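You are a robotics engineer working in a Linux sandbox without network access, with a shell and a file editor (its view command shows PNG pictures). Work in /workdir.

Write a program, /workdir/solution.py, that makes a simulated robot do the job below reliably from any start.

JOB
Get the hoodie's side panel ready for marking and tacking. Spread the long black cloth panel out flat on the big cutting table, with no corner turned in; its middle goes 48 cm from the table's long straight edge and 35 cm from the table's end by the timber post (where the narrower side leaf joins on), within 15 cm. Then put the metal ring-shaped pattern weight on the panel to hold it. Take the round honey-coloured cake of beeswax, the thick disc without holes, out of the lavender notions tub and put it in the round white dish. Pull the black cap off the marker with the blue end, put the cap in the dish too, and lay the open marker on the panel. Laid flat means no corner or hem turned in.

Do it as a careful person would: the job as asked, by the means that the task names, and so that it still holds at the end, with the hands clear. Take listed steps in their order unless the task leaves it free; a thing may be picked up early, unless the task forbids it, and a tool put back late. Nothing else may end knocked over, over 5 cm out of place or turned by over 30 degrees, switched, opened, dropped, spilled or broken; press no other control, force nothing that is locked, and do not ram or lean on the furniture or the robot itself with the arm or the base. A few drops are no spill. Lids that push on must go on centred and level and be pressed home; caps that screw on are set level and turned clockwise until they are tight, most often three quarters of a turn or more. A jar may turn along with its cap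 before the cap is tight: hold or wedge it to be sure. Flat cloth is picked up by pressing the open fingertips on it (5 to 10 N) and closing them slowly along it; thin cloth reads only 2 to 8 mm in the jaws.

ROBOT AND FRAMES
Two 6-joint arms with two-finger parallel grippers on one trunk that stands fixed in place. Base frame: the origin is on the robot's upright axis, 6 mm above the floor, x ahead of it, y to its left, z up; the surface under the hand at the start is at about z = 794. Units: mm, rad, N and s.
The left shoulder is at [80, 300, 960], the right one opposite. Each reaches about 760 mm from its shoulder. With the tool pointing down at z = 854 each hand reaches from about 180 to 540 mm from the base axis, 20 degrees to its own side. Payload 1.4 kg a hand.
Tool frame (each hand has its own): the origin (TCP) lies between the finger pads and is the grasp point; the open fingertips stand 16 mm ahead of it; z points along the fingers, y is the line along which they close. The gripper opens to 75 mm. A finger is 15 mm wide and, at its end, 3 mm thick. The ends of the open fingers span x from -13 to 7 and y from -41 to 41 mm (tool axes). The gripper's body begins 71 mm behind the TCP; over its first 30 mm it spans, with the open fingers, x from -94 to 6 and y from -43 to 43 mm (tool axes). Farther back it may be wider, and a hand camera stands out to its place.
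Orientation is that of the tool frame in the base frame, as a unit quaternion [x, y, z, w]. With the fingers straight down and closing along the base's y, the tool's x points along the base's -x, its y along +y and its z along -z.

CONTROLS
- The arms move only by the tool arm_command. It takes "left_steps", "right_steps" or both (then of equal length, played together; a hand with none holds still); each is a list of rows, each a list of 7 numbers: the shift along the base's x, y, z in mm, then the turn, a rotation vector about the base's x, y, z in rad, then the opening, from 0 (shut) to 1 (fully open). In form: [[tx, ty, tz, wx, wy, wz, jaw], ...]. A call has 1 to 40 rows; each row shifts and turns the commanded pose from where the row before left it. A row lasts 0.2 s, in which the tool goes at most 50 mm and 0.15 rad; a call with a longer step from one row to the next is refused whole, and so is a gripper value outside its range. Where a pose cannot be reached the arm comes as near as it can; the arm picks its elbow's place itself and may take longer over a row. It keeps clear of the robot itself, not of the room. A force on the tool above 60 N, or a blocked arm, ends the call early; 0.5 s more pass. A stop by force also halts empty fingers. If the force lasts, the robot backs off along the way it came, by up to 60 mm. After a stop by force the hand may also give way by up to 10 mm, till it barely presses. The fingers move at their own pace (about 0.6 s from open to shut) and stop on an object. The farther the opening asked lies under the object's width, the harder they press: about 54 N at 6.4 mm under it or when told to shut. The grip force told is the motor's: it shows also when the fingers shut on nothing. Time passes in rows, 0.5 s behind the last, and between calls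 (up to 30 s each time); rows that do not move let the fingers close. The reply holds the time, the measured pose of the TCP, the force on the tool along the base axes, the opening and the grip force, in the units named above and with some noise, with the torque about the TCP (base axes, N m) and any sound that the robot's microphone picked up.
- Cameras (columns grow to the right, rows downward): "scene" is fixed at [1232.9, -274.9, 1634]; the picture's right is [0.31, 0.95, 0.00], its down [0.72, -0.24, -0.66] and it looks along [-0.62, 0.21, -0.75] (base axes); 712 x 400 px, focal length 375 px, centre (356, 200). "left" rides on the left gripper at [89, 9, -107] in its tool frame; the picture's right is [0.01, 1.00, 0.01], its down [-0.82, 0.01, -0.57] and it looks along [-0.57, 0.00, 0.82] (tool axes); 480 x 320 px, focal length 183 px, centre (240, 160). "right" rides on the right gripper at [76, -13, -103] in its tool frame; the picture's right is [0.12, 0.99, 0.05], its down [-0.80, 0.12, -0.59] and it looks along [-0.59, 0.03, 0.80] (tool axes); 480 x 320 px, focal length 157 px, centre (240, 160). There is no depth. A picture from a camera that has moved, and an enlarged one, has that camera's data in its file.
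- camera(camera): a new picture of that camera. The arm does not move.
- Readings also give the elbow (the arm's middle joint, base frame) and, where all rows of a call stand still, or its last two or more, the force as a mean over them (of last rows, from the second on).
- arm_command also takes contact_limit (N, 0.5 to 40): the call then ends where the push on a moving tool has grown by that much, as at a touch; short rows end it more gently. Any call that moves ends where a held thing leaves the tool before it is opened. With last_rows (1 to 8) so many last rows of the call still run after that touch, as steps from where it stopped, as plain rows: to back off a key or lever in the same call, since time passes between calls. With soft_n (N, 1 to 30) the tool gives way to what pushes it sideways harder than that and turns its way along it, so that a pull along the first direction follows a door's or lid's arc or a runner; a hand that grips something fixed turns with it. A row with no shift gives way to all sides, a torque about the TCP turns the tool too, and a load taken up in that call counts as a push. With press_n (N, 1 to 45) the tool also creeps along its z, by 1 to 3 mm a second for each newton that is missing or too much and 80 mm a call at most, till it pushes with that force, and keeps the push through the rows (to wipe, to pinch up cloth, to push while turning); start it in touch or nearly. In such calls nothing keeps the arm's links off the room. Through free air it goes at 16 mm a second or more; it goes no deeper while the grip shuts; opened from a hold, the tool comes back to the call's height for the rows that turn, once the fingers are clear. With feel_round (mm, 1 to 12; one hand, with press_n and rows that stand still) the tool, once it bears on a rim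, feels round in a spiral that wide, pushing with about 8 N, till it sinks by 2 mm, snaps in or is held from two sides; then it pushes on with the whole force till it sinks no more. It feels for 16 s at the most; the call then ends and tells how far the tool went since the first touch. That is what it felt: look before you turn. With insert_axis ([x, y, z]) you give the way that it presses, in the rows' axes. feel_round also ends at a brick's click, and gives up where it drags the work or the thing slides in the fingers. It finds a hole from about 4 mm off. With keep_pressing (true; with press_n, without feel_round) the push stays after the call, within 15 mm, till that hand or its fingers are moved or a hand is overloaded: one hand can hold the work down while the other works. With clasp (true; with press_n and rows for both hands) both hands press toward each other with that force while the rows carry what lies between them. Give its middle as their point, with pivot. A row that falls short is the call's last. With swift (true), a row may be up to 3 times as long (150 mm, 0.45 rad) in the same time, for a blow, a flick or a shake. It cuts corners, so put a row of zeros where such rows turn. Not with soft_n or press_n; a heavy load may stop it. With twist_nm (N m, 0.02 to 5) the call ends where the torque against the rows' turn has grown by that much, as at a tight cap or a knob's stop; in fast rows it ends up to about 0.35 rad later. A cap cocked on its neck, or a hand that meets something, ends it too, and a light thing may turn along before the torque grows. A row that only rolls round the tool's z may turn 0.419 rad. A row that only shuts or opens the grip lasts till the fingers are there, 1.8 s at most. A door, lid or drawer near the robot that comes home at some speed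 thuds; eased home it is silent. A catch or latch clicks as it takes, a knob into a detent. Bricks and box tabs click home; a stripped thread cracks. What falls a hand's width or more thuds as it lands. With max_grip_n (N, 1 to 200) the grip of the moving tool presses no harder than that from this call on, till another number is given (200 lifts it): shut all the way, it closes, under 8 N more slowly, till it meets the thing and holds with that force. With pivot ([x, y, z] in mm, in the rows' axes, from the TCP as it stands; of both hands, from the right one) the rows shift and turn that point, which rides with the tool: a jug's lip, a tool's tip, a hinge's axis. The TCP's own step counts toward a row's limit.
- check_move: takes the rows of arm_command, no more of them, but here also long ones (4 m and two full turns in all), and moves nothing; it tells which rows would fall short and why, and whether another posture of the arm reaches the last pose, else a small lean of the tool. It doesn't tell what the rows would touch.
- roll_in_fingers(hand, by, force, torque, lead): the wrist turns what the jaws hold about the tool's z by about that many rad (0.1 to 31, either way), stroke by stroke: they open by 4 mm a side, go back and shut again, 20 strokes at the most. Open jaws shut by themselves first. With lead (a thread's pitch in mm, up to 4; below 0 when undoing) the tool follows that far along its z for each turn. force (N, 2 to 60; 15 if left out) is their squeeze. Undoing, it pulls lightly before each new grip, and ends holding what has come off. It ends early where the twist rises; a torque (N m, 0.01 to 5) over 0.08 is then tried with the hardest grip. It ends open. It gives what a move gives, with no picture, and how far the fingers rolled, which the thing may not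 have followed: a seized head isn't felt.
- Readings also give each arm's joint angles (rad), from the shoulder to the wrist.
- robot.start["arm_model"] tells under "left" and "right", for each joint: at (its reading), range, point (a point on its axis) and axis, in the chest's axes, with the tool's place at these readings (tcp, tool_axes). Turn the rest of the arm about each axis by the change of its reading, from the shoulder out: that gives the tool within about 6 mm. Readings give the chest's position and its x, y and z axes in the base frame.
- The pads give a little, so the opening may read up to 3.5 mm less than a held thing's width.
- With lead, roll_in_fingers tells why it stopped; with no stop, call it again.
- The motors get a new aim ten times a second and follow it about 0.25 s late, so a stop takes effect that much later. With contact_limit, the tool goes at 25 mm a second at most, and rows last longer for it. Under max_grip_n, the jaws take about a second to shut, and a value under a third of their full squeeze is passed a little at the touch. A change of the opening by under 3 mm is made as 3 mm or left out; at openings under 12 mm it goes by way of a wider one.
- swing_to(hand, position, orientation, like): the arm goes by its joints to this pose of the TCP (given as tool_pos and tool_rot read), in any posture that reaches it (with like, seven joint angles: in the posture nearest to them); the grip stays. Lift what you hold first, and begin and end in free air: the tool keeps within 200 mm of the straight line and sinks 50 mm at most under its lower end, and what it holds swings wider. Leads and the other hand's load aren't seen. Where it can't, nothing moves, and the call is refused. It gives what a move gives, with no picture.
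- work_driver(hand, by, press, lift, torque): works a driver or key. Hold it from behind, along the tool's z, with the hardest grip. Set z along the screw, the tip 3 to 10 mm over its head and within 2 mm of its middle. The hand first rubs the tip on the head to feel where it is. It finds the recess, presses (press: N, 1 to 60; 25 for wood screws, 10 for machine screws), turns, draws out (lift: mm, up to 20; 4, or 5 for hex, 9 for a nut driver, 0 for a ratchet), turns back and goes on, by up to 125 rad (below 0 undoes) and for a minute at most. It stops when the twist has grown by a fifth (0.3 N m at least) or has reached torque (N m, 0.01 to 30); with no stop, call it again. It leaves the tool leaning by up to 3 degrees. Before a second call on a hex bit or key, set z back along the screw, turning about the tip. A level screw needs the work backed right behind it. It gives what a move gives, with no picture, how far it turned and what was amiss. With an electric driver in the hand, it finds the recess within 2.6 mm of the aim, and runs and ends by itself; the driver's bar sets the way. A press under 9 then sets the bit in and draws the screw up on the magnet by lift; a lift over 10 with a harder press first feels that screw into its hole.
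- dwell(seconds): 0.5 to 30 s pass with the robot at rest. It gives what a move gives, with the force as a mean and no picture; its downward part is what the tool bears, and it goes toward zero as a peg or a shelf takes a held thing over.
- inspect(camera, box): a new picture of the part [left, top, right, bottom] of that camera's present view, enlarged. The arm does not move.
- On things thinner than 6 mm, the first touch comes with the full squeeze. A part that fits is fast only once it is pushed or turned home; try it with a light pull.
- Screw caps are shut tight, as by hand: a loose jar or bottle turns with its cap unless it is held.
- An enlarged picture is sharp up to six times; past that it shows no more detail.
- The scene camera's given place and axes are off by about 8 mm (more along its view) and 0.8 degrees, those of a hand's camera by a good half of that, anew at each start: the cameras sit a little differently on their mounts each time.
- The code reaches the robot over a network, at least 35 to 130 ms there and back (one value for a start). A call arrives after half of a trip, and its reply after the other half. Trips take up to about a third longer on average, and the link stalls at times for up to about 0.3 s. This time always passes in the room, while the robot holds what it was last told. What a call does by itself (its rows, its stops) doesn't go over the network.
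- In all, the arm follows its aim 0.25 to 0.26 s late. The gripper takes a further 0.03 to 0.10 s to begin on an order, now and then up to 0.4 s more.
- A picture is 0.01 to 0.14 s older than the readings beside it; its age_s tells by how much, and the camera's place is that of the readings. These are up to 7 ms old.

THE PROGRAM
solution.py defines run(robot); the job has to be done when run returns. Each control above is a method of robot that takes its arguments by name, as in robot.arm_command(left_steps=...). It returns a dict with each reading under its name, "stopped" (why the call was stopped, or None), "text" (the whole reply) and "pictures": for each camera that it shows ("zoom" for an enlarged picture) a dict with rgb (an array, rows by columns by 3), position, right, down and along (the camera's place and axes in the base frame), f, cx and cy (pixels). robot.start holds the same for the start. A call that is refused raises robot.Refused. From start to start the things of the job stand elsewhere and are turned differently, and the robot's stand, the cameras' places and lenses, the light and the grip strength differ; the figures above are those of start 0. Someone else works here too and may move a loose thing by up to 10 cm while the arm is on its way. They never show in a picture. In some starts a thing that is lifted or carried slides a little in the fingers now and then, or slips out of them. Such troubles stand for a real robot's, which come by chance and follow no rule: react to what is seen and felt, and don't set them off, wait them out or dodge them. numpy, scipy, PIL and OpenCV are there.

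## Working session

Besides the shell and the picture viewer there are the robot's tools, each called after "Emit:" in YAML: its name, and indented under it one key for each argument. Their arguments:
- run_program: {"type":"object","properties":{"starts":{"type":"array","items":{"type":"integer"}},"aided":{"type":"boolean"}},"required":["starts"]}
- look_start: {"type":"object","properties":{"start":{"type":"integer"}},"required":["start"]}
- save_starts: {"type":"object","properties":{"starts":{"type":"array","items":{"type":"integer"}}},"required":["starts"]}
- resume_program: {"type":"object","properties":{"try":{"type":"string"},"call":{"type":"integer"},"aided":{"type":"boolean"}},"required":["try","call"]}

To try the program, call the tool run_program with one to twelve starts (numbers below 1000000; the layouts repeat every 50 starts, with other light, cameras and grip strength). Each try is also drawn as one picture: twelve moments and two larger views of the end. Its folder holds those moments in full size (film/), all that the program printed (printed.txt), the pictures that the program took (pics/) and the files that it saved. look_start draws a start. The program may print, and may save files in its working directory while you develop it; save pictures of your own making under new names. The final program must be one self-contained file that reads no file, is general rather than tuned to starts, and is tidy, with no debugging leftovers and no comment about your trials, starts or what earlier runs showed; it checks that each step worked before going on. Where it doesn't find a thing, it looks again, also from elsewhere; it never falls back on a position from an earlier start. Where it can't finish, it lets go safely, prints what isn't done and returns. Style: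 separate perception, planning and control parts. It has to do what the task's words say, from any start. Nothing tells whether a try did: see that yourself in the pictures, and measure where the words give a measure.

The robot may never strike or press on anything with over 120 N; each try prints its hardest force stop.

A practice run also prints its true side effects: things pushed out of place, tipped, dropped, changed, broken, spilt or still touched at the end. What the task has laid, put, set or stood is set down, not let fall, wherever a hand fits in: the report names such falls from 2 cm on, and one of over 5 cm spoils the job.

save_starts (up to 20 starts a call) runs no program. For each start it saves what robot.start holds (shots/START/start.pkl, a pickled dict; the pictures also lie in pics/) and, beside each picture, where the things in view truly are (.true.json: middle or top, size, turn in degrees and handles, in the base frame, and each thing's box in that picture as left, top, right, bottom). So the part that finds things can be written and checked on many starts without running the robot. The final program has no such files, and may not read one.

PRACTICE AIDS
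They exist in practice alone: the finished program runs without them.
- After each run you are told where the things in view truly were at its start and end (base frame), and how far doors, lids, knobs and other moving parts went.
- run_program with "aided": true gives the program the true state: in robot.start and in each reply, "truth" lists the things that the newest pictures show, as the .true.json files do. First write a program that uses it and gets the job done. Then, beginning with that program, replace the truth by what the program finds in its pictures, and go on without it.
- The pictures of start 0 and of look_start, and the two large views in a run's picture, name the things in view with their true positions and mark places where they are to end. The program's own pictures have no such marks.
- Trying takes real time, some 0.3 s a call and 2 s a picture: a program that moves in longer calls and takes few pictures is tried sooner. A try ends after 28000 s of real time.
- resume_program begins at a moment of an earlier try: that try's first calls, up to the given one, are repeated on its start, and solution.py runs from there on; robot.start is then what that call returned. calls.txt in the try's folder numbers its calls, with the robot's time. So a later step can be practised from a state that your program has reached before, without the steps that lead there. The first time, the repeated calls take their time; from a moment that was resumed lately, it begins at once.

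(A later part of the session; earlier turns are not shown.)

```bash
cd /workdir && ls -la . src dev && cat build.sh
```

```text
.:
total 52
drwxr-xr-x  9 agent agent 4096 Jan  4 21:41 .
drwxr-xr-x 22 root  root  4096 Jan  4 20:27 ..
-rwxr-xr-x  1 agent agent  182 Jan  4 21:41 build.sh
drwxr-xr-x  2 agent agent 4096 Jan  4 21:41 dev
drwxr-xr-x  2 agent agent 4096 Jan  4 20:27 pics
drwxr-xr-x 16 agent agent 4096 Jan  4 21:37 runs
drwxr-xr-x 42 agent agent 4096 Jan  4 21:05 shots
-rw-r--r--  1 agent agent 7167 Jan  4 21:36 solution.py
drwxr-xr-x  2 agent agent 4096 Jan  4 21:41 src
drwxr-xr-x  3 agent agent 4096 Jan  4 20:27 start0
drwxr-xr-x  2 agent agent 4096 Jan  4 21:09 view

dev:
total 76
drwxr-xr-x 2 agent agent  4096 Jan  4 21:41 .
drwxr-xr-x 9 agent agent  4096 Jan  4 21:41 ..
-rw-r--r-- 1 agent agent  2203 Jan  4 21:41 data.py
-rw-r--r-- 1 agent agent  1427 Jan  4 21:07 e1.py
-rw-r--r-- 1 agent agent  1113 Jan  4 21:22 e2.py
-rw-r--r-- 1 agent agent  1141 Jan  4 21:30 e3.py
-rw-r--r-- 1 agent agent  1331 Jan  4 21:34 e4.py
-rw-r--r-- 1 agent agent  2630 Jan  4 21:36 e5.py
-rw-r--r-- 1 agent agent  3332 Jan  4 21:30 explib.py
-rw-r--r-- 1 agent agent  1205 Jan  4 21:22 kin.py
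-rw-r--r-- 1 agent agent   490 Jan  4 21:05 mont.py
-rw-r--r-- 1 agent agent 23566 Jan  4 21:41 sol.py
-rw-r--r-- 1 agent agent  1767 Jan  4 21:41 t_det.py
-rw-r--r-- 1 agent agent  2681 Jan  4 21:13 util.py

src:
total 36
drwxr-xr-x 2 agent agent  4096 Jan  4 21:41 .
drwxr-xr-x 9 agent agent  4096 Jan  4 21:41 ..
-rw-r--r-- 1 agent agent  7044 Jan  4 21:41 10_base.py
-rw-r--r-- 1 agent agent  6034 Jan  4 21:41 20_view.py
-rw-r--r-- 1 agent agent 10488 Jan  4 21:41 30_find.py
#!/bin/bash
cd /workdir; cat src/[0-9]*.py > dev/sol.py
if [ "$1" = final ]; then cp dev/sol.py solution.py; elif [ -n "$1" ]; then cat dev/sol.py dev/wrap.py "$@" > solution.py; fi
```

```bash
cd /workdir && cat src/10_base.py src/20_view.py
```

```text
"""Gets a hoodie's side panel ready for marking and tacking, with a two-armed robot.

The panel is slid flat to its place and weighted with the ring, the beeswax goes into the dish,
and the marker is uncapped: its cap goes into the dish, the open marker onto the panel.

Parts: geometry and robot model, perception, planning, control, and the job itself.
Lengths are in mm, angles in rad and forces in N, all in the robot's base frame.
"""
import itertools
from dataclasses import dataclass, replace

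import cv2
import numpy as np
from scipy import ndimage
from scipy.optimize import least_squares
from scipy.spatial.transform import Rotation

DEG = np.pi / 180
UP = np.array([0.0, 0.0, 1.0])

# What the job asks for.
GOAL_FROM_EDGE, GOAL_FROM_END, GOAL_TOLERANCE = 480.0, 350.0, 150.0

# Nominal sizes of the furniture and the things.
TABLE_Z = 794.0
LEAF_WIDTH = 480.0
PANEL_LENGTH, PANEL_WIDTH = 337.0, 112.0
RING_RADIUS, RING_HOLE, RING_HEIGHT = 31.0, 10.5, 8.0
WAX_RADIUS, WAX_HEIGHT = 22.0, 16.0
DISH_RADIUS, DISH_HEIGHT, DISH_FLOOR = 58.5, 36.0, 7.0
TUB_HEIGHT, TUB_FLOOR = 52.0, 4.0
MARKER_RADIUS, MARKER_LENGTH, CAP_LENGTH = 7.5, 127.0, 38.0
BAND_TO_END, BAND_TO_CAP = 9.0, 90.0      # from the middle of the marker's blue band


# ======================================================================================
# Geometry and robot model
# ======================================================================================

def norm(vector):
    return float(np.linalg.norm(vector))


def unit(vector):
    return np.asarray(vector, float) / norm(vector)


def flat(vector):
    """The horizontal part of a vector, or of an array of vectors."""
    return np.asarray(vector, float) * [1, 1, 0]


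def at_height(point, z):
    return flat(point) + z * UP


def heading(yaw):
    return np.array([np.cos(yaw), np.sin(yaw), 0.0])


def yaw_of(vector):
    return float(np.arctan2(vector[1], vector[0]))


def wrap(angle, period=2 * np.pi):
    return (angle + period / 2) % period - period / 2


def turn(rotation_vector):
    return cv2.Rodrigues(np.asarray(rotation_vector, float))[0]


def turn_of(matrix):
    return Rotation.from_matrix(matrix).as_rotvec()


def angle_about(axis, start, end):
    """The signed angle about a unit axis from one vector to another."""
    return float(np.arctan2(np.linalg.det([axis, start, end]),
                            start @ end - (start @ axis) * (end @ axis)))


def attitude(yaw, tilt=0.0, roll=0.0):
    """Tool axes for fingers that point down, tilted toward the heading and rolled about it.

    The hand's camera is then behind the fingers and looks along the heading.
    """
    return turn(yaw * UP) @ turn([roll, 0, 0]) @ turn([0, -tilt, 0]) @ np.diag([-1.0, 1.0, -1.0])


def box(xs, ys, zs):
    return np.array(list(itertools.product(xs, ys, zs)), float)


MAX_OPENING = 75.0
# Cross-sections of a finger in the tool frame: z, least x, greatest x, thickness.
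FINGER_SECTIONS = ((16, -5, 6, 2.5), (-11, -30, 6, 9), (-34, -52, 6, 17), (-50, -97, 6, 24),
                   (-66, -97, 6, 24))


def finger_parts(opening, side):
    """The convex pieces of one finger (side -1 or 1), as corner points in the tool frame."""
    sections = [box((back, front), (side * opening / 2, side * (opening / 2 + thick)), (z,))
                for z, back, front, thick in FINGER_SECTIONS]
    return [np.vstack(pair) for pair in zip(sections, sections[1:])]


def hand_parts(opening):
    """The convex pieces of a hand without its camera."""
    return [*finger_parts(opening, -1), *finger_parts(opening, 1),
            box((-97, 6), (-46, 46), (-58, -86)), box((-90, -14), (-30, 30), (-86, -135)),
            box((-120, 0), (-45, 45), (-135, -200))]


CAMERA_PARTS = [box((74, 106), (-24, 24), (-100, -130)), box((-14, 80), (-14, 14), (-116, -130))]


class Chain:
    """Kinematics of one arm: a yaw joint, three pitch joints, a side joint and a roll joint."""

    def __init__(self, model, chest):
        self.used = [i for i, axis in enumerate(model["axis"]) if np.any(axis)]
        self.rest, self.limits, points, axes = (np.array(model[key], float)[self.used]
                                                for key in ("at", "range", "point", "axis"))
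        self.points = points + chest
        self.axes = axes / np.linalg.norm(axes, axis=1, keepdims=True)
        self.tcp = np.array(model["tcp"]) + chest
        self.tool = Rotation.from_matrix(np.transpose(model["tool_axes"])).as_matrix()
        along = (self.points[4] - self.points[5]) @ self.axes[5]
        self.wrist = self.points[5] + along * self.axes[5]
        self.foot = self.points[0]

    def links(self, joints):
        """The joints' points and axes, the TCP and the tool's axes at these joint angles."""
        rot, shift, points, axes = np.eye(3), np.zeros(3), [], []
        for point, axis, angle in zip(self.points, self.axes, joints - self.rest):
            points.append(rot @ point + shift)
            axes.append(rot @ axis)
            rot = rot @ turn(axis * angle)
            shift = points[-1] - rot @ point
        return np.array(points), np.array(axes), rot @ self.tcp + shift, rot @ self.tool

    def pose(self, joints):
        return self.links(joints)[2:]

    def jacobian(self, joints):
        points, axes, tcp, _ = self.links(joints)
        return np.hstack([np.cross(axes, tcp - points), axes]).T

    def solve(self, pos, rot, margin=0.0):
        """Elbow-up joint angles for a tool pose, or None if it is out of reach."""
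        _, shoulder, elbow, forearm_end = self.points[:4]
        yaw_axis, pitch_axis, _, _, side_axis, roll_axis = self.axes
        wrist = pos + rot @ self.tool.T @ (self.wrist - self.tcp)
        yaw = angle_about(yaw_axis, self.wrist - self.foot, wrist - self.foot)
        undo = turn(-yaw * yaw_axis)
        wrist, change = self.foot + undo @ (wrist - self.foot), undo @ rot @ self.tool.T

        side_at_rest = angle_about(side_axis, pitch_axis, roll_axis)
        spread = np.arccos(np.clip(pitch_axis @ change @ roll_axis, -1, 1))
        side = np.copysign(spread, side_at_rest) - side_at_rest
        swung = turn(side * side_axis)
        pitch = angle_about(pitch_axis, swung @ roll_axis, change @ roll_axis)
        pitched = turn(pitch * pitch_axis)
        roll = angle_about(roll_axis, side_axis, swung.T @ pitched.T @ change @ side_axis)

        span = wrist - pitched @ (self.wrist - forearm_end) - shoulder
        upper, fore = elbow - shoulder, forearm_end - elbow
        cosine = (span @ span - upper @ upper - fore @ fore) / (2 * norm(upper) * norm(fore))
        if abs(cosine) > np.cos(5 * margin):
            return None
        bend = np.arccos(cosine) - angle_about(pitch_axis, upper, fore)
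        lift = angle_about(pitch_axis, upper + turn(bend * pitch_axis) @ fore, span)
        joints = self.rest + [yaw, lift, bend, pitch - lift - bend, side, roll]
        inside = (joints > self.limits[:, 0] + margin) & (joints < self.limits[:, 1] - margin)
        return joints if inside.all() else None


# ======================================================================================
# Perception: cameras and plan views
# ======================================================================================

@dataclass
class View:
    """A picture with its camera; `hidden` marks the pixels that the robot itself covers."""
    rgb: np.ndarray
    origin: np.ndarray
    axes: np.ndarray                      # columns: right, down, along
    focal: float
    centre: np.ndarray
    hidden: np.ndarray

    @classmethod
    def of(cls, picture):
        rgb = np.asarray(picture["rgb"], np.float32)
        axes = np.column_stack([picture[key] for key in ("right", "down", "along")])
        return cls(rgb, np.array(picture["position"], float), axes, picture["f"],
                   np.array([picture["cx"], picture["cy"]]) - 0.5,
                   np.zeros(rgb.shape[:2], np.uint8))

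    def moved(self, pivot, rotation, shift):
        """The same picture, with its camera turned about a pivot and shifted."""
        return replace(self, origin=pivot + rotation @ (self.origin - pivot) + shift,
                       axes=rotation @ self.axes)

    def depth(self, points):
        return (points - self.origin) @ self.axes[:, 2]

    def project(self, points):
        local = (points - self.origin) @ self.axes
        return self.centre + self.focal * local[..., :2] / np.maximum(local[..., 2:], 1.0)

    def on_plane(self, pixels, z):
        """Where the rays through these pixels meet the horizontal plane at height z."""
        rays = (pixels - self.centre) / self.focal @ self.axes[:, :2].T + self.axes[:, 2]
        return self.origin + rays * ((z - self.origin[2]) / rays[..., 2])[..., None]

    def hide(self, parts, margin):
        """Marks convex parts as covering the picture, with a margin in mm around them."""
        for part in parts:
            ahead = part[self.depth(part) > 8]
            if len(ahead) >= 3:
                outline = cv2.convexHull(self.project(ahead).astype(np.int32))
                pad = margin * self.focal / self.depth(ahead).max()
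                cv2.fillConvexPoly(self.hidden, outline, 1)
                cv2.polylines(self.hidden, [outline], True, 1, int(min(2 * pad + 1, 200)))


class Plan:
    """A view redrawn from straight above; it is true to scale for things at its height.

    Rows run along the heading `yaw`, columns to the left of it. Colours are relative to the
    table's white.
    """

    def __init__(self, view, middle, half_size, step, yaw=0.0):
        self.step = step
        self.axes = np.array([heading(yaw), heading(yaw + np.pi / 2)])
        half_size = np.broadcast_to(half_size, 2)
        self.corner = np.asarray(middle, float) - half_size @ self.axes
        self.points = self.world(np.stack(np.indices((2 * half_size / step).astype(int) + 1), -1))
        pixels = np.clip(view.project(self.points), -9, 9999).astype(np.float32)
        blur = 0.35 * step * view.focal / max(norm(middle - view.origin), 1.0)
        rgb = cv2.remap(cv2.GaussianBlur(view.rgb, (0, 0), blur), pixels, None, cv2.INTER_LINEAR,
                        borderMode=cv2.BORDER_REPLICATE)
        covered = cv2.remap(view.hidden, pixels, None, cv2.INTER_NEAREST, borderValue=1)
        self.seen = (covered == 0) & (view.depth(self.points) > 10)
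        sample = rgb[self.seen] if self.seen.any() else rgb.reshape(-1, 3)
        paleness = sample.min(axis=1)
        white = np.median(sample[paleness >= np.percentile(paleness, 75)], axis=0)
        self.rgb = (rgb + 4) / (white + 4)
        self.grey = self.rgb.mean(axis=2)

    def world(self, cells):
        return self.corner + self.step * np.asarray(cells, float) @ self.axes

    def cells(self, points):
        return (points - self.corner) @ self.axes.T / self.step

    def sample(self, layer, points):
        """A layer's values under points in the base frame."""
        cells = np.moveaxis(self.cells(np.atleast_2d(points)), -1, 0)
        return ndimage.map_coordinates(np.asarray(layer, float), cells, order=1, mode="nearest")

    def smooth(self, layer, size):
        return cv2.GaussianBlur(layer.astype(np.float32), (0, 0), size / self.step)

    def disc(self, radius):
        width = 2 * int(round(radius / self.step)) + 1
        return cv2.getStructuringElement(cv2.MORPH_ELLIPSE, (width, width))

    def morph(self, mask, operation, radius):
        return cv2.morphologyEx(mask.astype(np.uint8), operation, self.disc(radius)) > 0

    def tint(self, first, second):
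        """The log ratio of two colour channels, damped in the dark."""
        rgb = self.smooth(self.rgb, 1.0) + 0.03
        return np.log(rgb[..., first] / rgb[..., second])

    def blobs(self, mask, least_area):
        """The mask's connected parts of at least this area, the largest first."""
        count, labels, stats, _ = cv2.connectedComponentsWithStats(mask.astype(np.uint8))
        areas = stats[:, cv2.CC_STAT_AREA] * self.step ** 2
        return [labels == i for i in sorted(range(1, count), key=lambda i: -areas[i])
                if areas[i] >= least_area]

    def outline(self, mask):
        contours, _ = cv2.findContours(mask.astype(np.uint8), cv2.RETR_EXTERNAL,
                                       cv2.CHAIN_APPROX_NONE)
        return self.world(max(contours, key=len)[:, 0, ::-1])

    def edge_field(self):
        """Edges as complex numbers: twice the angle of their normal, and a strength up to 1.

        Whether an edge runs from dark to bright or the other way makes no difference.
        """
        image = self.smooth(np.log(self.rgb + 0.1), max(0.8, 0.6 * self.step))
        along, across = np.gradient(image, self.step, axis=(0, 1))
        field = ((along + 1j * across) ** 2).mean(axis=2)
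        power = (along ** 2 + across ** 2).mean(axis=2)
        clear = self.morph(self.seen, cv2.MORPH_ERODE, 2 * self.step)
        noise = 6 * np.percentile(power[clear], 30) if clear.any() else 1.0
        return clear * field / (power + noise + 0.006 ** 2)
```

```bash
cd /workdir && cat src/30_find.py
```

```text
# ======================================================================================
# Perception: finding the things
# ======================================================================================

RED, GREEN, BLUE = range(3)
WORK_MIDDLE, WORK_HALF_SIZE = np.array([540.0, -100.0, 0.0]), (420, 640)


@dataclass
class Table:
    """The cutting table's frame: it starts at the corner of the long edge and the end."""
    corner: np.ndarray
    yaw: float

    @property
    def goal(self):
        return (self.corner + GOAL_FROM_EDGE * heading(self.yaw)
                - GOAL_FROM_END * heading(self.yaw + np.pi / 2))


@dataclass
class Panel:
    middle: np.ndarray
    yaw: float                            # of the long side, pointing away from the robot
    length: float
    area: float
    outline: np.ndarray


@dataclass
class Marker:
    band: np.ndarray                      # the middle of the blue band, on the axis
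    axis: np.ndarray                      # from the band toward the tip
    capped: bool


def plan_for(view, z, near=None, reach=140.0):
    """A plan at height z: of the whole work area, or a finer one around a place."""
    if near is None:
        return Plan(view, at_height(WORK_MIDDLE, z), WORK_HALF_SIZE, 2.0)
    return Plan(view, at_height(near, z), reach, 1.0)


def black_mask(plan):
    return plan.seen & (plan.smooth(plan.grey, plan.step / 2) < 0.42)


def tub_mask(plan):
    """The cells that the lavender tub covers."""
    lavender = plan.seen & (plan.tint(BLUE, RED) > 0.2) & (plan.rgb[..., BLUE] > 0.27)
    lavender &= (plan.tint(BLUE, GREEN) > 0.16) & (plan.grey < 0.85)
    lavender = plan.morph(plan.morph(lavender, cv2.MORPH_OPEN, 3), cv2.MORPH_CLOSE, 8)
    mask = np.zeros(lavender.shape, np.uint8)
    for blob in plan.blobs(lavender, 1500)[:1]:
        cv2.fillConvexPoly(mask, cv2.convexHull(cv2.findNonZero(blob.astype(np.uint8))), 1)
    return mask > 0


def find_tub(view, table_z):
    """The outline of the tub's rim, or None."""
    plan = Plan(view, at_height(WORK_MIDDLE, table_z + TUB_HEIGHT), WORK_HALF_SIZE, 3.0)
    mask = tub_mask(plan)
    return plan.outline(mask) if mask.sum() * plan.step ** 2 > 60000 else None


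def find_long_edge(view, table_z):
    """Points along the table's long straight edge, which faces the robot, or None."""
    plan = Plan(view, np.array([260, -100, table_z]), (220, 600), 2.0)
    grey = plan.smooth(plan.rgb.min(axis=2), 2.0)
    usable = plan.morph(plan.seen & ~tub_mask(plan), cv2.MORPH_ERODE, 8)
    rise = np.gradient(grey, axis=0) * usable * (np.roll(grey, -4, axis=0) > 0.5)
    crest = (rise > 0.04) & (rise == ndimage.maximum_filter1d(rise, 9, axis=0))
    crest[[0, -1]] = False
    rows, columns = np.nonzero(crest)
    if len(rows) < 100:
        return None
    before, top, after = (rise[rows + k, columns] for k in (-1, 0, 1))
    rows = rows + 0.5 * (before - after) / (before - 2 * top + after - 1e-9)
    points = plan.world(np.column_stack([rows, columns]))
    best = np.zeros(len(points), bool)
    for yaw in np.arange(-20, 20, 0.4) * DEG:
        offsets = points @ heading(yaw)
        counts = np.bincount(((offsets - offsets.min()) / 3).astype(int))
        close = abs(offsets - offsets.min() - 3 * counts.argmax() - 1.5) < 3
        best = max(best, close, key=np.sum)
    return points[best] if best.sum() >= 100 else None


def line_normal(points):
    """The horizontal normal, pointing away from the robot, of the line through the points."""
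    normal = np.linalg.svd((points - points.mean(axis=0))[:, :2], full_matrices=False)[2][1]
    return np.append(normal * np.sign(normal[0]), 0.0)


def find_table(view, table_z):
    """The table's frame, from its long edge and the piece of its end beyond the side leaf."""
    edge = find_long_edge(view, table_z)
    if edge is None:
        return None
    inward = line_normal(edge)
    foot = at_height(inward * (edge.mean(axis=0) @ inward), table_z)
    plan = Plan(view, foot + (LEAF_WIDTH + 85) * inward, (70, 600), 2.0, yaw_of(inward))
    grey = plan.smooth(plan.rgb.min(axis=2), 2.0)
    drop = -np.gradient(grey, axis=1) * plan.morph(plan.seen, cv2.MORPH_ERODE, 6)
    top = np.roll(grey, 6, axis=1)
    beyond = np.roll(ndimage.maximum_filter1d(plan.smooth(grey * plan.seen, 8), 61, axis=1), -42, 1)
    crest = (drop > 0.035) & (top > 0.5) & (beyond < 0.75 * top)
    run = ndimage.maximum_filter1d(crest, 3, axis=1).sum(axis=0) * plan.step
    if run.max() < 70:
        return None
    column = ndimage.gaussian_filter1d((drop * crest).sum(axis=0) * (run > 0.8 * run.max()), 2)
    return Table(foot + (column.argmax() * plan.step - 600) * plan.axes[1], yaw_of(inward))


def panel_mask(plan):
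    """The cells of the black panel, whole or in part, with what lies on it; or None."""
    black = plan.morph(black_mask(plan) & ~tub_mask(plan), cv2.MORPH_OPEN, 4)
    for blob in plan.blobs(black, 0.35 * PANEL_LENGTH * PANEL_WIDTH):
        blob = ndimage.binary_fill_holes(blob)
        short, long = sorted(cv2.minAreaRect(cv2.findNonZero(blob.astype(np.uint8)))[1])
        around = plan.morph(blob, cv2.MORPH_DILATE, 14) & ~plan.morph(blob, cv2.MORPH_DILATE, 8)
        on_white = np.mean((plan.grey[around] > 0.5) & plan.seen[around]) > 0.5
        fits = short * plan.step < 1.9 * PANEL_WIDTH and long * plan.step < 1.3 * PANEL_LENGTH
        if fits and on_white and np.median(plan.grey[blob]) < 0.27:
            return blob
    return None


def find_panel(view, table_z):
    """The panel, if the view shows all of it."""
    plan = plan_for(view, table_z + 1)
    mask = panel_mask(plan)
    if mask is None or np.mean(~plan.seen[plan.morph(mask, cv2.MORPH_GRADIENT, 4)]) > 0.02:
        return None
    points = plan.points[mask]
    middle = points.mean(axis=0)
    yaw = wrap(yaw_of(line_normal(points)) + 70 * DEG, np.pi) + 20 * DEG
    length = np.sqrt(12) * np.std(points @ heading(yaw))
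    return Panel(middle, yaw, length, mask.sum() * plan.step ** 2, plan.outline(mask))


def circle_score(plan, field, radius, slack):
    """For each cell, how fully a circle of this radius around it is drawn by edges (0 to 1)."""
    half = int((radius + 3 * slack) / plan.step) + 1
    rows, columns = np.mgrid[-half:half + 1, -half:half + 1] * plan.step
    weight = np.exp(-0.5 * ((np.hypot(rows, columns) - radius) / slack) ** 2)
    kernel = weight / weight.sum() * np.exp(2j * np.arctan2(columns, rows))
    return sum(cv2.filter2D(part(field).astype(np.float32), -1, part(kernel).astype(np.float32),
                            borderType=cv2.BORDER_CONSTANT) for part in (np.real, np.imag))


def peak(plan, score, least):
    """The place of the highest score, finer than a cell; None if it is lower than `least`."""
    cell = np.unravel_index(score.argmax(), score.shape)
    if score[cell] < least:
        return None
    close = np.linalg.norm(plan.points - plan.points[cell], axis=2) < 5
    weights = np.maximum(score[close] - 0.8 * score[cell], 0)
    return weights @ plan.points[close] / weights.sum()


def find_ring(view, table_z, near=None):
    """The middle of the ring weight's top. It mirrors the room, so only its shape is used."""
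    plan = plan_for(view, table_z + RING_HEIGHT, near)
    field = plan.edge_field()
    rim = np.maximum(circle_score(plan, field, RING_RADIUS - 0.5, 1.0), 0)
    hole = np.maximum(circle_score(plan, field, RING_HOLE, 0.8), 0)
    return peak(plan, np.cbrt(rim * rim * hole) * ~tub_mask(plan), 0.4)


def find_dish(view, table_z, near=None):
    """The middle of the white dish's rim."""
    plan = plan_for(view, table_z + DISH_HEIGHT, near, 170.0)
    score = circle_score(plan, plan.edge_field(), DISH_RADIUS, 1.3)
    white = plan.smooth((plan.rgb.min(axis=2) > 0.4) | ~plan.seen, 30) > 0.6
    return peak(plan, score * white * ~tub_mask(plan), 0.33)


def find_wax(view, floor_z, near=None):
    """The middle of the top of the beeswax: a plain honey-coloured disc of its size."""
    plan = plan_for(view, floor_z + WAX_HEIGHT, near)
    warm, yellow = plan.tint(RED, GREEN), plan.tint(GREEN, BLUE)
    honey = plan.seen & (warm + yellow > 0.2) & (yellow > 0.09) & (warm > 0) & (warm < 0.4)
    face = plan.disc(WAX_RADIUS - 3).astype(np.float32)
    filled = cv2.filter2D(honey.astype(np.float32), -1, face / face.sum())
    rim = circle_score(plan, plan.edge_field(), WAX_RADIUS - 0.5, 0.8)
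    return peak(plan, rim * (filled > 0.8), 0.25)


def find_marker(view, axis_z, near=None):
    """The lying marker with the blue end: a blue band with a white barrel running from it."""
    plan = plan_for(view, axis_z, near, 200.0)
    blue = plan.seen & (plan.tint(BLUE, RED) > 0.3) & (plan.tint(BLUE, GREEN) > 0.17)
    blue &= (plan.rgb[..., BLUE] > 0.3) & ~plan.morph(tub_mask(plan), cv2.MORPH_DILATE, 8)
    field, blueness = plan.edge_field(), plan.tint(BLUE, RED) - 0.25
    yaws = np.arange(0, 360, 1.0) * DEG
    axes = np.array([heading(yaw) for yaw in yaws])

    def strip(layer, band, start, end, aside=0.0):
        """The layer's mean along a stretch of the marker, for each way that it might point."""
        points = band + np.linspace(start, end, 16)[:, None, None] * axes
        return plan.sample(layer, points + aside * np.cross(UP, axes)).mean(axis=0)

    best_score, best = 0.4, None
    for blob in plan.blobs(blue, 40)[:12]:
        if blob.sum() * plan.step ** 2 > 700:
            continue
        band = np.average(plan.points[blob], axis=0, weights=blueness[blob])
        sides = np.mean([np.max([-strip(field.real, band, 12, 80, side * aside) * np.cos(2 * yaws)
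                                 - strip(field.imag, band, 12, 80, side * aside) * np.sin(2 * yaws)
                                 for aside in (7, 8.5, 10)], axis=0) for side in (-1, 1)], axis=0)
        white = strip((plan.grey > 0.35) | ~plan.seen, band, 15, 78)
        cap = np.mean([strip(black_mask(plan), band, BAND_TO_CAP + 6, BAND_TO_CAP + 28, aside)
                       for aside in (-7, -4, 0, 4, 7)], axis=0)
        beside = np.mean([strip(black_mask(plan), band, BAND_TO_CAP, BAND_TO_CAP + 20, aside)
                          for aside in (-16, -13, 13, 16)], axis=0)
        score = (sides + np.maximum(cap - beside, 0)) * (white > 0.85)
        score = ndimage.gaussian_filter1d(score, 1.0, mode="wrap")
        way = score.argmax()
        if score[way] > best_score:
            best_score, best = score[way], Marker(band, axes[way], cap[way] - beside[way] > 0.55)
    return best
```

```bash
cd /workdir && cat dev/util.py dev/data.py dev/t_det.py dev/explib.py dev/mont.py
```

```text
import json,pickle,numpy as np,cv2
from mont import mont
np.set_printoptions(precision=2,suppress=True,linewidth=200)
def load(s):
    return pickle.load(open(f'/workdir/shots/{s}/start.pkl','rb'))
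def truth(s):
    T={}
    for c in ('left','right','scene'):
        for t in json.load(open(f'/workdir/shots/{s}/pics/000_{c}.true.json'))['things']: T[t['name']]=t
    return T
def proj(p,X):
    d=np.asarray(X,float)-p['position']
    z=d@p['along']
    return np.stack([p['cx']+p['f']*(d@p['right'])/z,p['cy']+p['f']*(d@p['down'])/z],-1)
def ortho(p,z,o,ex,ey,xs,ys):
    X,Y=np.meshgrid(xs,ys,indexing='ij')
    P=np.zeros(X.shape+(3,));P[...,:2]=np.asarray(o)[:2]+X[...,None]*ex+Y[...,None]*ey;P[...,2]=z
    uv=(proj(p,P)-0.5).astype(np.float32)
    return cv2.remap(np.ascontiguousarray(p['rgb'][...,::-1]),uv[...,0],uv[...,1],cv2.INTER_CUBIC)
import glob,os
def rundir(n):
    return glob.glob(f'/workdir/runs/{int(n):03d}_*')[0]
def log(n):
    return pickle.load(open(rundir(n)+'/log.pkl','rb'))
def bgr(p): return np.ascontiguousarray(p['rgb'][...,::-1])
from scipy.optimize import least_squares
from scipy.spatial.transform import Rotation as Rot
_A=np.linspace(0,2*np.pi,90)
def circ(c,r,z): return np.c_[c[0]+r*np.cos(_A),c[1]+r*np.sin(_A),np.full(len(_A),z)]
def shape_pts(t):
    n=t['name']
    if 'box' not in t or 'centre' not in t: return None
    c=t['centre']
    if n=='black side panel': return np.array(t['own_corners'])
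    z0,z1=t['foot_top_z']
    if t.get('tilt',0)>3 and 'marker' not in n: return None
    if n in('pattern weight','spool of thread','reel of ribbon','spare button','cake of beeswax'): return np.r_[circ(c,t['size'][0]/2,z0+.5),circ(c,t['size'][0]/2,z1-(3 if 'wax' in n else .5))]
    if n=='sorting dish': return np.r_[circ(c,59.3,z1-1),circ(c,30,z0)]
    if n=='purple bead': return np.concatenate([circ(c,(z1-z0)/2*np.cos(a),c[2]+(z1-z0)/2*np.sin(a)) for a in np.linspace(-1.5,1.5,13)])
def moved(p,x):
    R=Rot.from_rotvec(np.radians(x[3:6])).as_matrix()
    return dict(p,position=p['position']+x[:3],right=R@p['right'],down=R@p['down'],along=R@p['along'])
def true_cam(p,things):
    it=[(shape_pts(t),np.array(t['box'],float),t['name']) for t in things if 'box' in t]; it=[i for i in it if i[0] is not None]
    H,W=p['rgb'].shape[:2]
    def res(x):
        q=moved(p,x);o=[]
        for P,b,n in it:
            uv=proj(q,P); e=np.r_[uv.min(0),uv.max(0)]-(b+[0,0,1,1])
            ok=np.array([b[0]>1,b[1]>1,b[2]<W-2,b[3]<H-2])
            if ok.all(): o+=list(e)
        return np.r_[o,x[:3]/30,x[3:]/10]
    x=np.zeros(6)
    for fs in (8,2,.7): r=least_squares(res,x,loss='cauchy',f_scale=fs);x=r.x
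    return x,r.fun[:-6]
from util import *
import sol
from sol import *
def robot_parts(r,chains,own):
    parts=[]
    for h in ('left','right'):
        R=Rot.from_quat(r[h+'_tool_rot']).as_matrix();p=np.array(r[h+'_tool_pos'])
        ps=[x@R.T+p for x in hand_parts(r[h+'_opening'])+(CAMERA_PARTS if h!=own else [])]
        P=chains[h].links(np.array(r[h+'_joint angles'])[chains[h].used])[0]
        cube=box(*[(-35,35)]*3)
        if h!=own: ps+=[np.vstack([a+cube,b+cube]) for a,b in zip(P[:4],P[1:5])]
        parts.append((ps,5 if h==own else 25))
    return parts
def mk(p,r,chains,own):
    v=View.of(p)
    for ps,m in robot_parts(r,chains,own): v.hide(ps,m)
    return v
def runviews(d):
    L=pickle.load(open(d+'/log.pkl','rb'));S=L[0][1];last=S
    chains={h:Chain(S['arm_model'][h],np.array(S['chest position'])) for h in('left','right')}
    T={x['name']:x for x in S['truth']};out=[];cam='scene'
    for t,r in L[1:]:
        if 't' in r:
            last=r
            if 'out of reach' in r['text'] or r['stopped'] or min(r['left_tool_pos'][2],r['right_tool_pos'][2])<850: break
        for c,p in r['pictures'].items():
            if c!='zoom': cam=c
            out.append((t,cam,mk(p,last,chains,cam),last))
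    return T,out,chains
def startviews(s):
    S=load(s);chains={h:Chain(S['arm_model'][h],np.array(S['chest position'])) for h in('left','right')}
    return truth(s),[('start',c,mk(p,S,chains,c),S) for c,p in S['pictures'].items()],chains
def places(T):
    z=T['left end of the cutting table']['top'][2];D=T['sorting dish'];M=T['fabric marker'];u=heading((M['yaw']+90)*DEG)
    return z,dict(ring=at_height(T['pattern weight']['centre'],z+8),dish=at_height(D.get('top',D.get('centre')),z+36),wax=at_height(T['cake of beeswax']['centre'],z+20),
        marker=np.array(M['centre'])+54.5*u,panel=np.array(T['black side panel']['centre']),goal=np.array(T['left end of the cutting table']['top']))
def visible(v,X,r):
    P=X+r*np.array([heading(a) for a in np.arange(8)*np.pi/4]+[[0,0,0]]);uv=v.project(P).astype(int)
    H,W=v.hidden.shape
    if (uv<0).any() or (uv[:,0]>=W).any() or (uv[:,1]>=H).any(): return False
    return not v.hidden[uv[:,1],uv[:,0]].any() and unit(v.origin-X)[2]>.5
from data import *
import sys,time,collections
st=collections.defaultdict(list)
pk=sol.peak;sc=[0]
def spy(p,s,l): sc[0]=s.max(); return pk(p,s,l)
sol.peak=spy
sets=[(s,lambda s=s:startviews(s)) for s in range(0,40)]+[(d[-11:],lambda d=d:runviews(d)) for d in sorted(glob.glob('../runs/008_*'))]
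for s,f in sets:
    T,V,_=f();z,P=places(T)
    for i,(t,c,v,r) in enumerate(V):
        if t in('tips',) : continue
        near=lambda n: P[n]+[10,10,0] if t.endswith('_z') and c!='scene' else None
        for n,fn,rad in(('ring',lambda:find_ring(v,z,near('ring')),31),('dish',lambda:find_dish(v,z,near('dish')),59),('wax',lambda:find_wax(v,z+4,near('wax')),22),('marker',lambda:(lambda m:m and (m.band if m.capped and m.axis[0]<-.8 else m.band+1000))(find_marker(v,z+7.5,near('marker'))),10),('panel',lambda:(lambda m:m and m.middle)(find_panel(v,z)),60),('goal',lambda:(lambda m:m and m.goal)(find_table(v,z)),0)):
            if t.endswith('_z') and c!='scene' and n!=t[:-2]: continue
            sc[0]=0;x=fn();vis=visible(v,P[n],rad)
            if n=='panel': vis=all(visible(v,np.array(q),15) for q in T['black side panel']['own_corners']) and vis
            if n=='goal': vis=c=='scene' and t!='scene_z'
            if n=='marker': vis=vis and visible(v,P[n]-[105,0,0],20)
            if n=='wax' and c=='scene': vis=False
            tag=f'{s}:{i}{c[0]}'
            if x is None:
                if vis: st[n,'miss'].append(f'{tag}({sc[0]:.2f})')
            elif norm(flat(x-P[n]))>65: st[n,'false'+('V' if vis else '')].append(f'{tag}({sc[0]:.2f},{norm(flat(x-P[n])):.0f})')
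            else: st[n,'ok'].append(sc[0])
for k in sorted(st): print(k,len(st[k]),np.percentile(st[k],[5,25,50]) if k[1]=='ok' else ' '.join(st[k][:14]).replace('008_start','r'))
import numpy as np, pickle, time
from scipy.spatial.transform import Rotation as Rot
np.set_printoptions(precision=2,suppress=True,linewidth=200)
DOWN=np.diag([-1.,1,-1])
def rz(a): return Rot.from_rotvec([0,0,a]).as_matrix()
def ry(a): return Rot.from_rotvec([0,a,0]).as_matrix()
def rx(a): return Rot.from_rotvec([a,0,0]).as_matrix()
def att(yaw,tilt=0,roll=0):
    return rz(np.radians(yaw))@rx(np.radians(roll))@ry(-np.radians(tilt))@DOWN
LOG=[]
class B:
    def __init__(s,robot):
        s.r=robot; s.last=robot.start
        s.cp={h:np.array(s.last[h+'_tool_pos'],float) for h in ('left','right')}
        s.cr={h:Rot.from_quat(s.last[h+'_tool_rot']).as_matrix() for h in ('left','right')}
        s.jaw={h:s.last[h+'_opening']/75 for h in ('left','right')}
        LOG.append(('start',robot.start))
    def pos(s,h): return np.array(s.last[h+'_tool_pos'])
    def rot(s,h): return Rot.from_quat(s.last[h+'_tool_rot']).as_matrix()
    def show(s,h,tag=''):
        L=s.last
        print(f"{tag} t={L['t']:.1f} {h[0]} cmd",s.cp[h],'err',s.pos(h)-s.cp[h],np.degrees(Rot.from_matrix(s.rot(h)@s.cr[h].T).as_rotvec()),'F',L[h+'_wrist_force'],'T',L[h+'_torque'],'o',L[h+'_opening'],L[h+'_grasp_force'],L['stopped'] or '')
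    def go(s,h,p=None,R=None,jaw=None,step=40,rest=0,tag='',n=1,**kw):
        p=s.cp[h] if p is None else np.array(p,float); R=s.cr[h] if R is None else R
        j0=s.jaw[h]
        if jaw is not None: s.jaw[h]=jaw
        d=p-s.cp[h]; w=Rot.from_matrix(R@s.cr[h].T).as_rotvec()
        n=int(max(n,np.ceil(np.linalg.norm(d)/step),np.ceil(np.linalg.norm(w)/0.13)))
        rows=[[*(d/n),*(w/n),min(1,max(0,j0+(s.jaw[h]-j0)*(i+1)/n))] for i in range(n)]+[[0]*6+[min(1,s.jaw[h])]]*rest
        rows=[[float(x) for x in r] for r in rows]
        for i in range(0,len(rows),40):
            s.last=s.r.arm_command(**{h+'_steps':rows[i:i+40]},**kw)
            if s.last['stopped']: break
        s.cp[h]=p;s.cr[h]=R
        LOG.append((tag,dict(s.last,cmd=(h,p,R))))
        s.show(h,tag)
        return s.last
    def cam(s,c,tag=''):
        r=s.r.camera(camera=c); LOG.append((tag or 'cam',r)); return r
    def zoom(s,c,box,tag=''):
        r=s.r.inspect(camera=c,box=[int(b) for b in box]); LOG.append((tag or 'zoom',r)); return r
    def zoom_at(s,X,half,tag=''):
        p=LOG[0][1]['pictures']['scene']; d=np.array(X)-p['position'];z=d@p['along']
        u=p['cx']+p['f']*(d@p['right'])/z;v=p['cy']+p['f']*(d@p['down'])/z;k=p['f']*half/z
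        return s.zoom('scene',[max(0,u-k*1.4),max(0,v-k),min(712,u+k*1.4),min(400,v+k)],tag)
def save():
    pickle.dump(LOG,open('log.pkl','wb'))
def things(r):
    t=r['truth']; t=t['things'] if isinstance(t,dict) else t
    return {x['name']:x for x in t}
def run(robot):
    try: main(B(robot))
    finally: save()
def rel(b,h,p=None,R=None,**kw):
    b.cp[h]=b.pos(h); b.cr[h]=b.rot(h)
    return b.go(h,p,R,**kw)
def extra(r):
    return [l for l in r['text'].split('\n') if not l.startswith(('t:','left_','right_','chest','right joints','left joints'))]
def cloth(b):
    c=things(b.last).get('black side panel')
    if c: print('   cloth',c['centre'],c['lies_open'],c['top_z'],np.array(c['own_corners']).astype(int).tolist())
import builtins
_out=open('trace.txt','w') if __name__!='explib' else None
def print(*a): builtins.print(*a,file=_out,flush=True)
import cv2, numpy as np
def mont(ims, cols, labels=None):
    h=max(i.shape[0] for i in ims); w=max(i.shape[1] for i in ims)
    rows=(len(ims)+cols-1)//cols
    out=np.zeros((rows*h,cols*w,3),np.uint8)
    for k,i in enumerate(ims):
        i=i.copy()
        if i.ndim==2: i=cv2.cvtColor(i,cv2.COLOR_GRAY2BGR)
        if labels is not None: cv2.putText(i,str(labels[k]),(4,18),0,0.6,(0,255,255),2)
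        out[k//cols*h:k//cols*h+i.shape[0],k%cols*w:k%cols*w+i.shape[1]]=i
    return out
```

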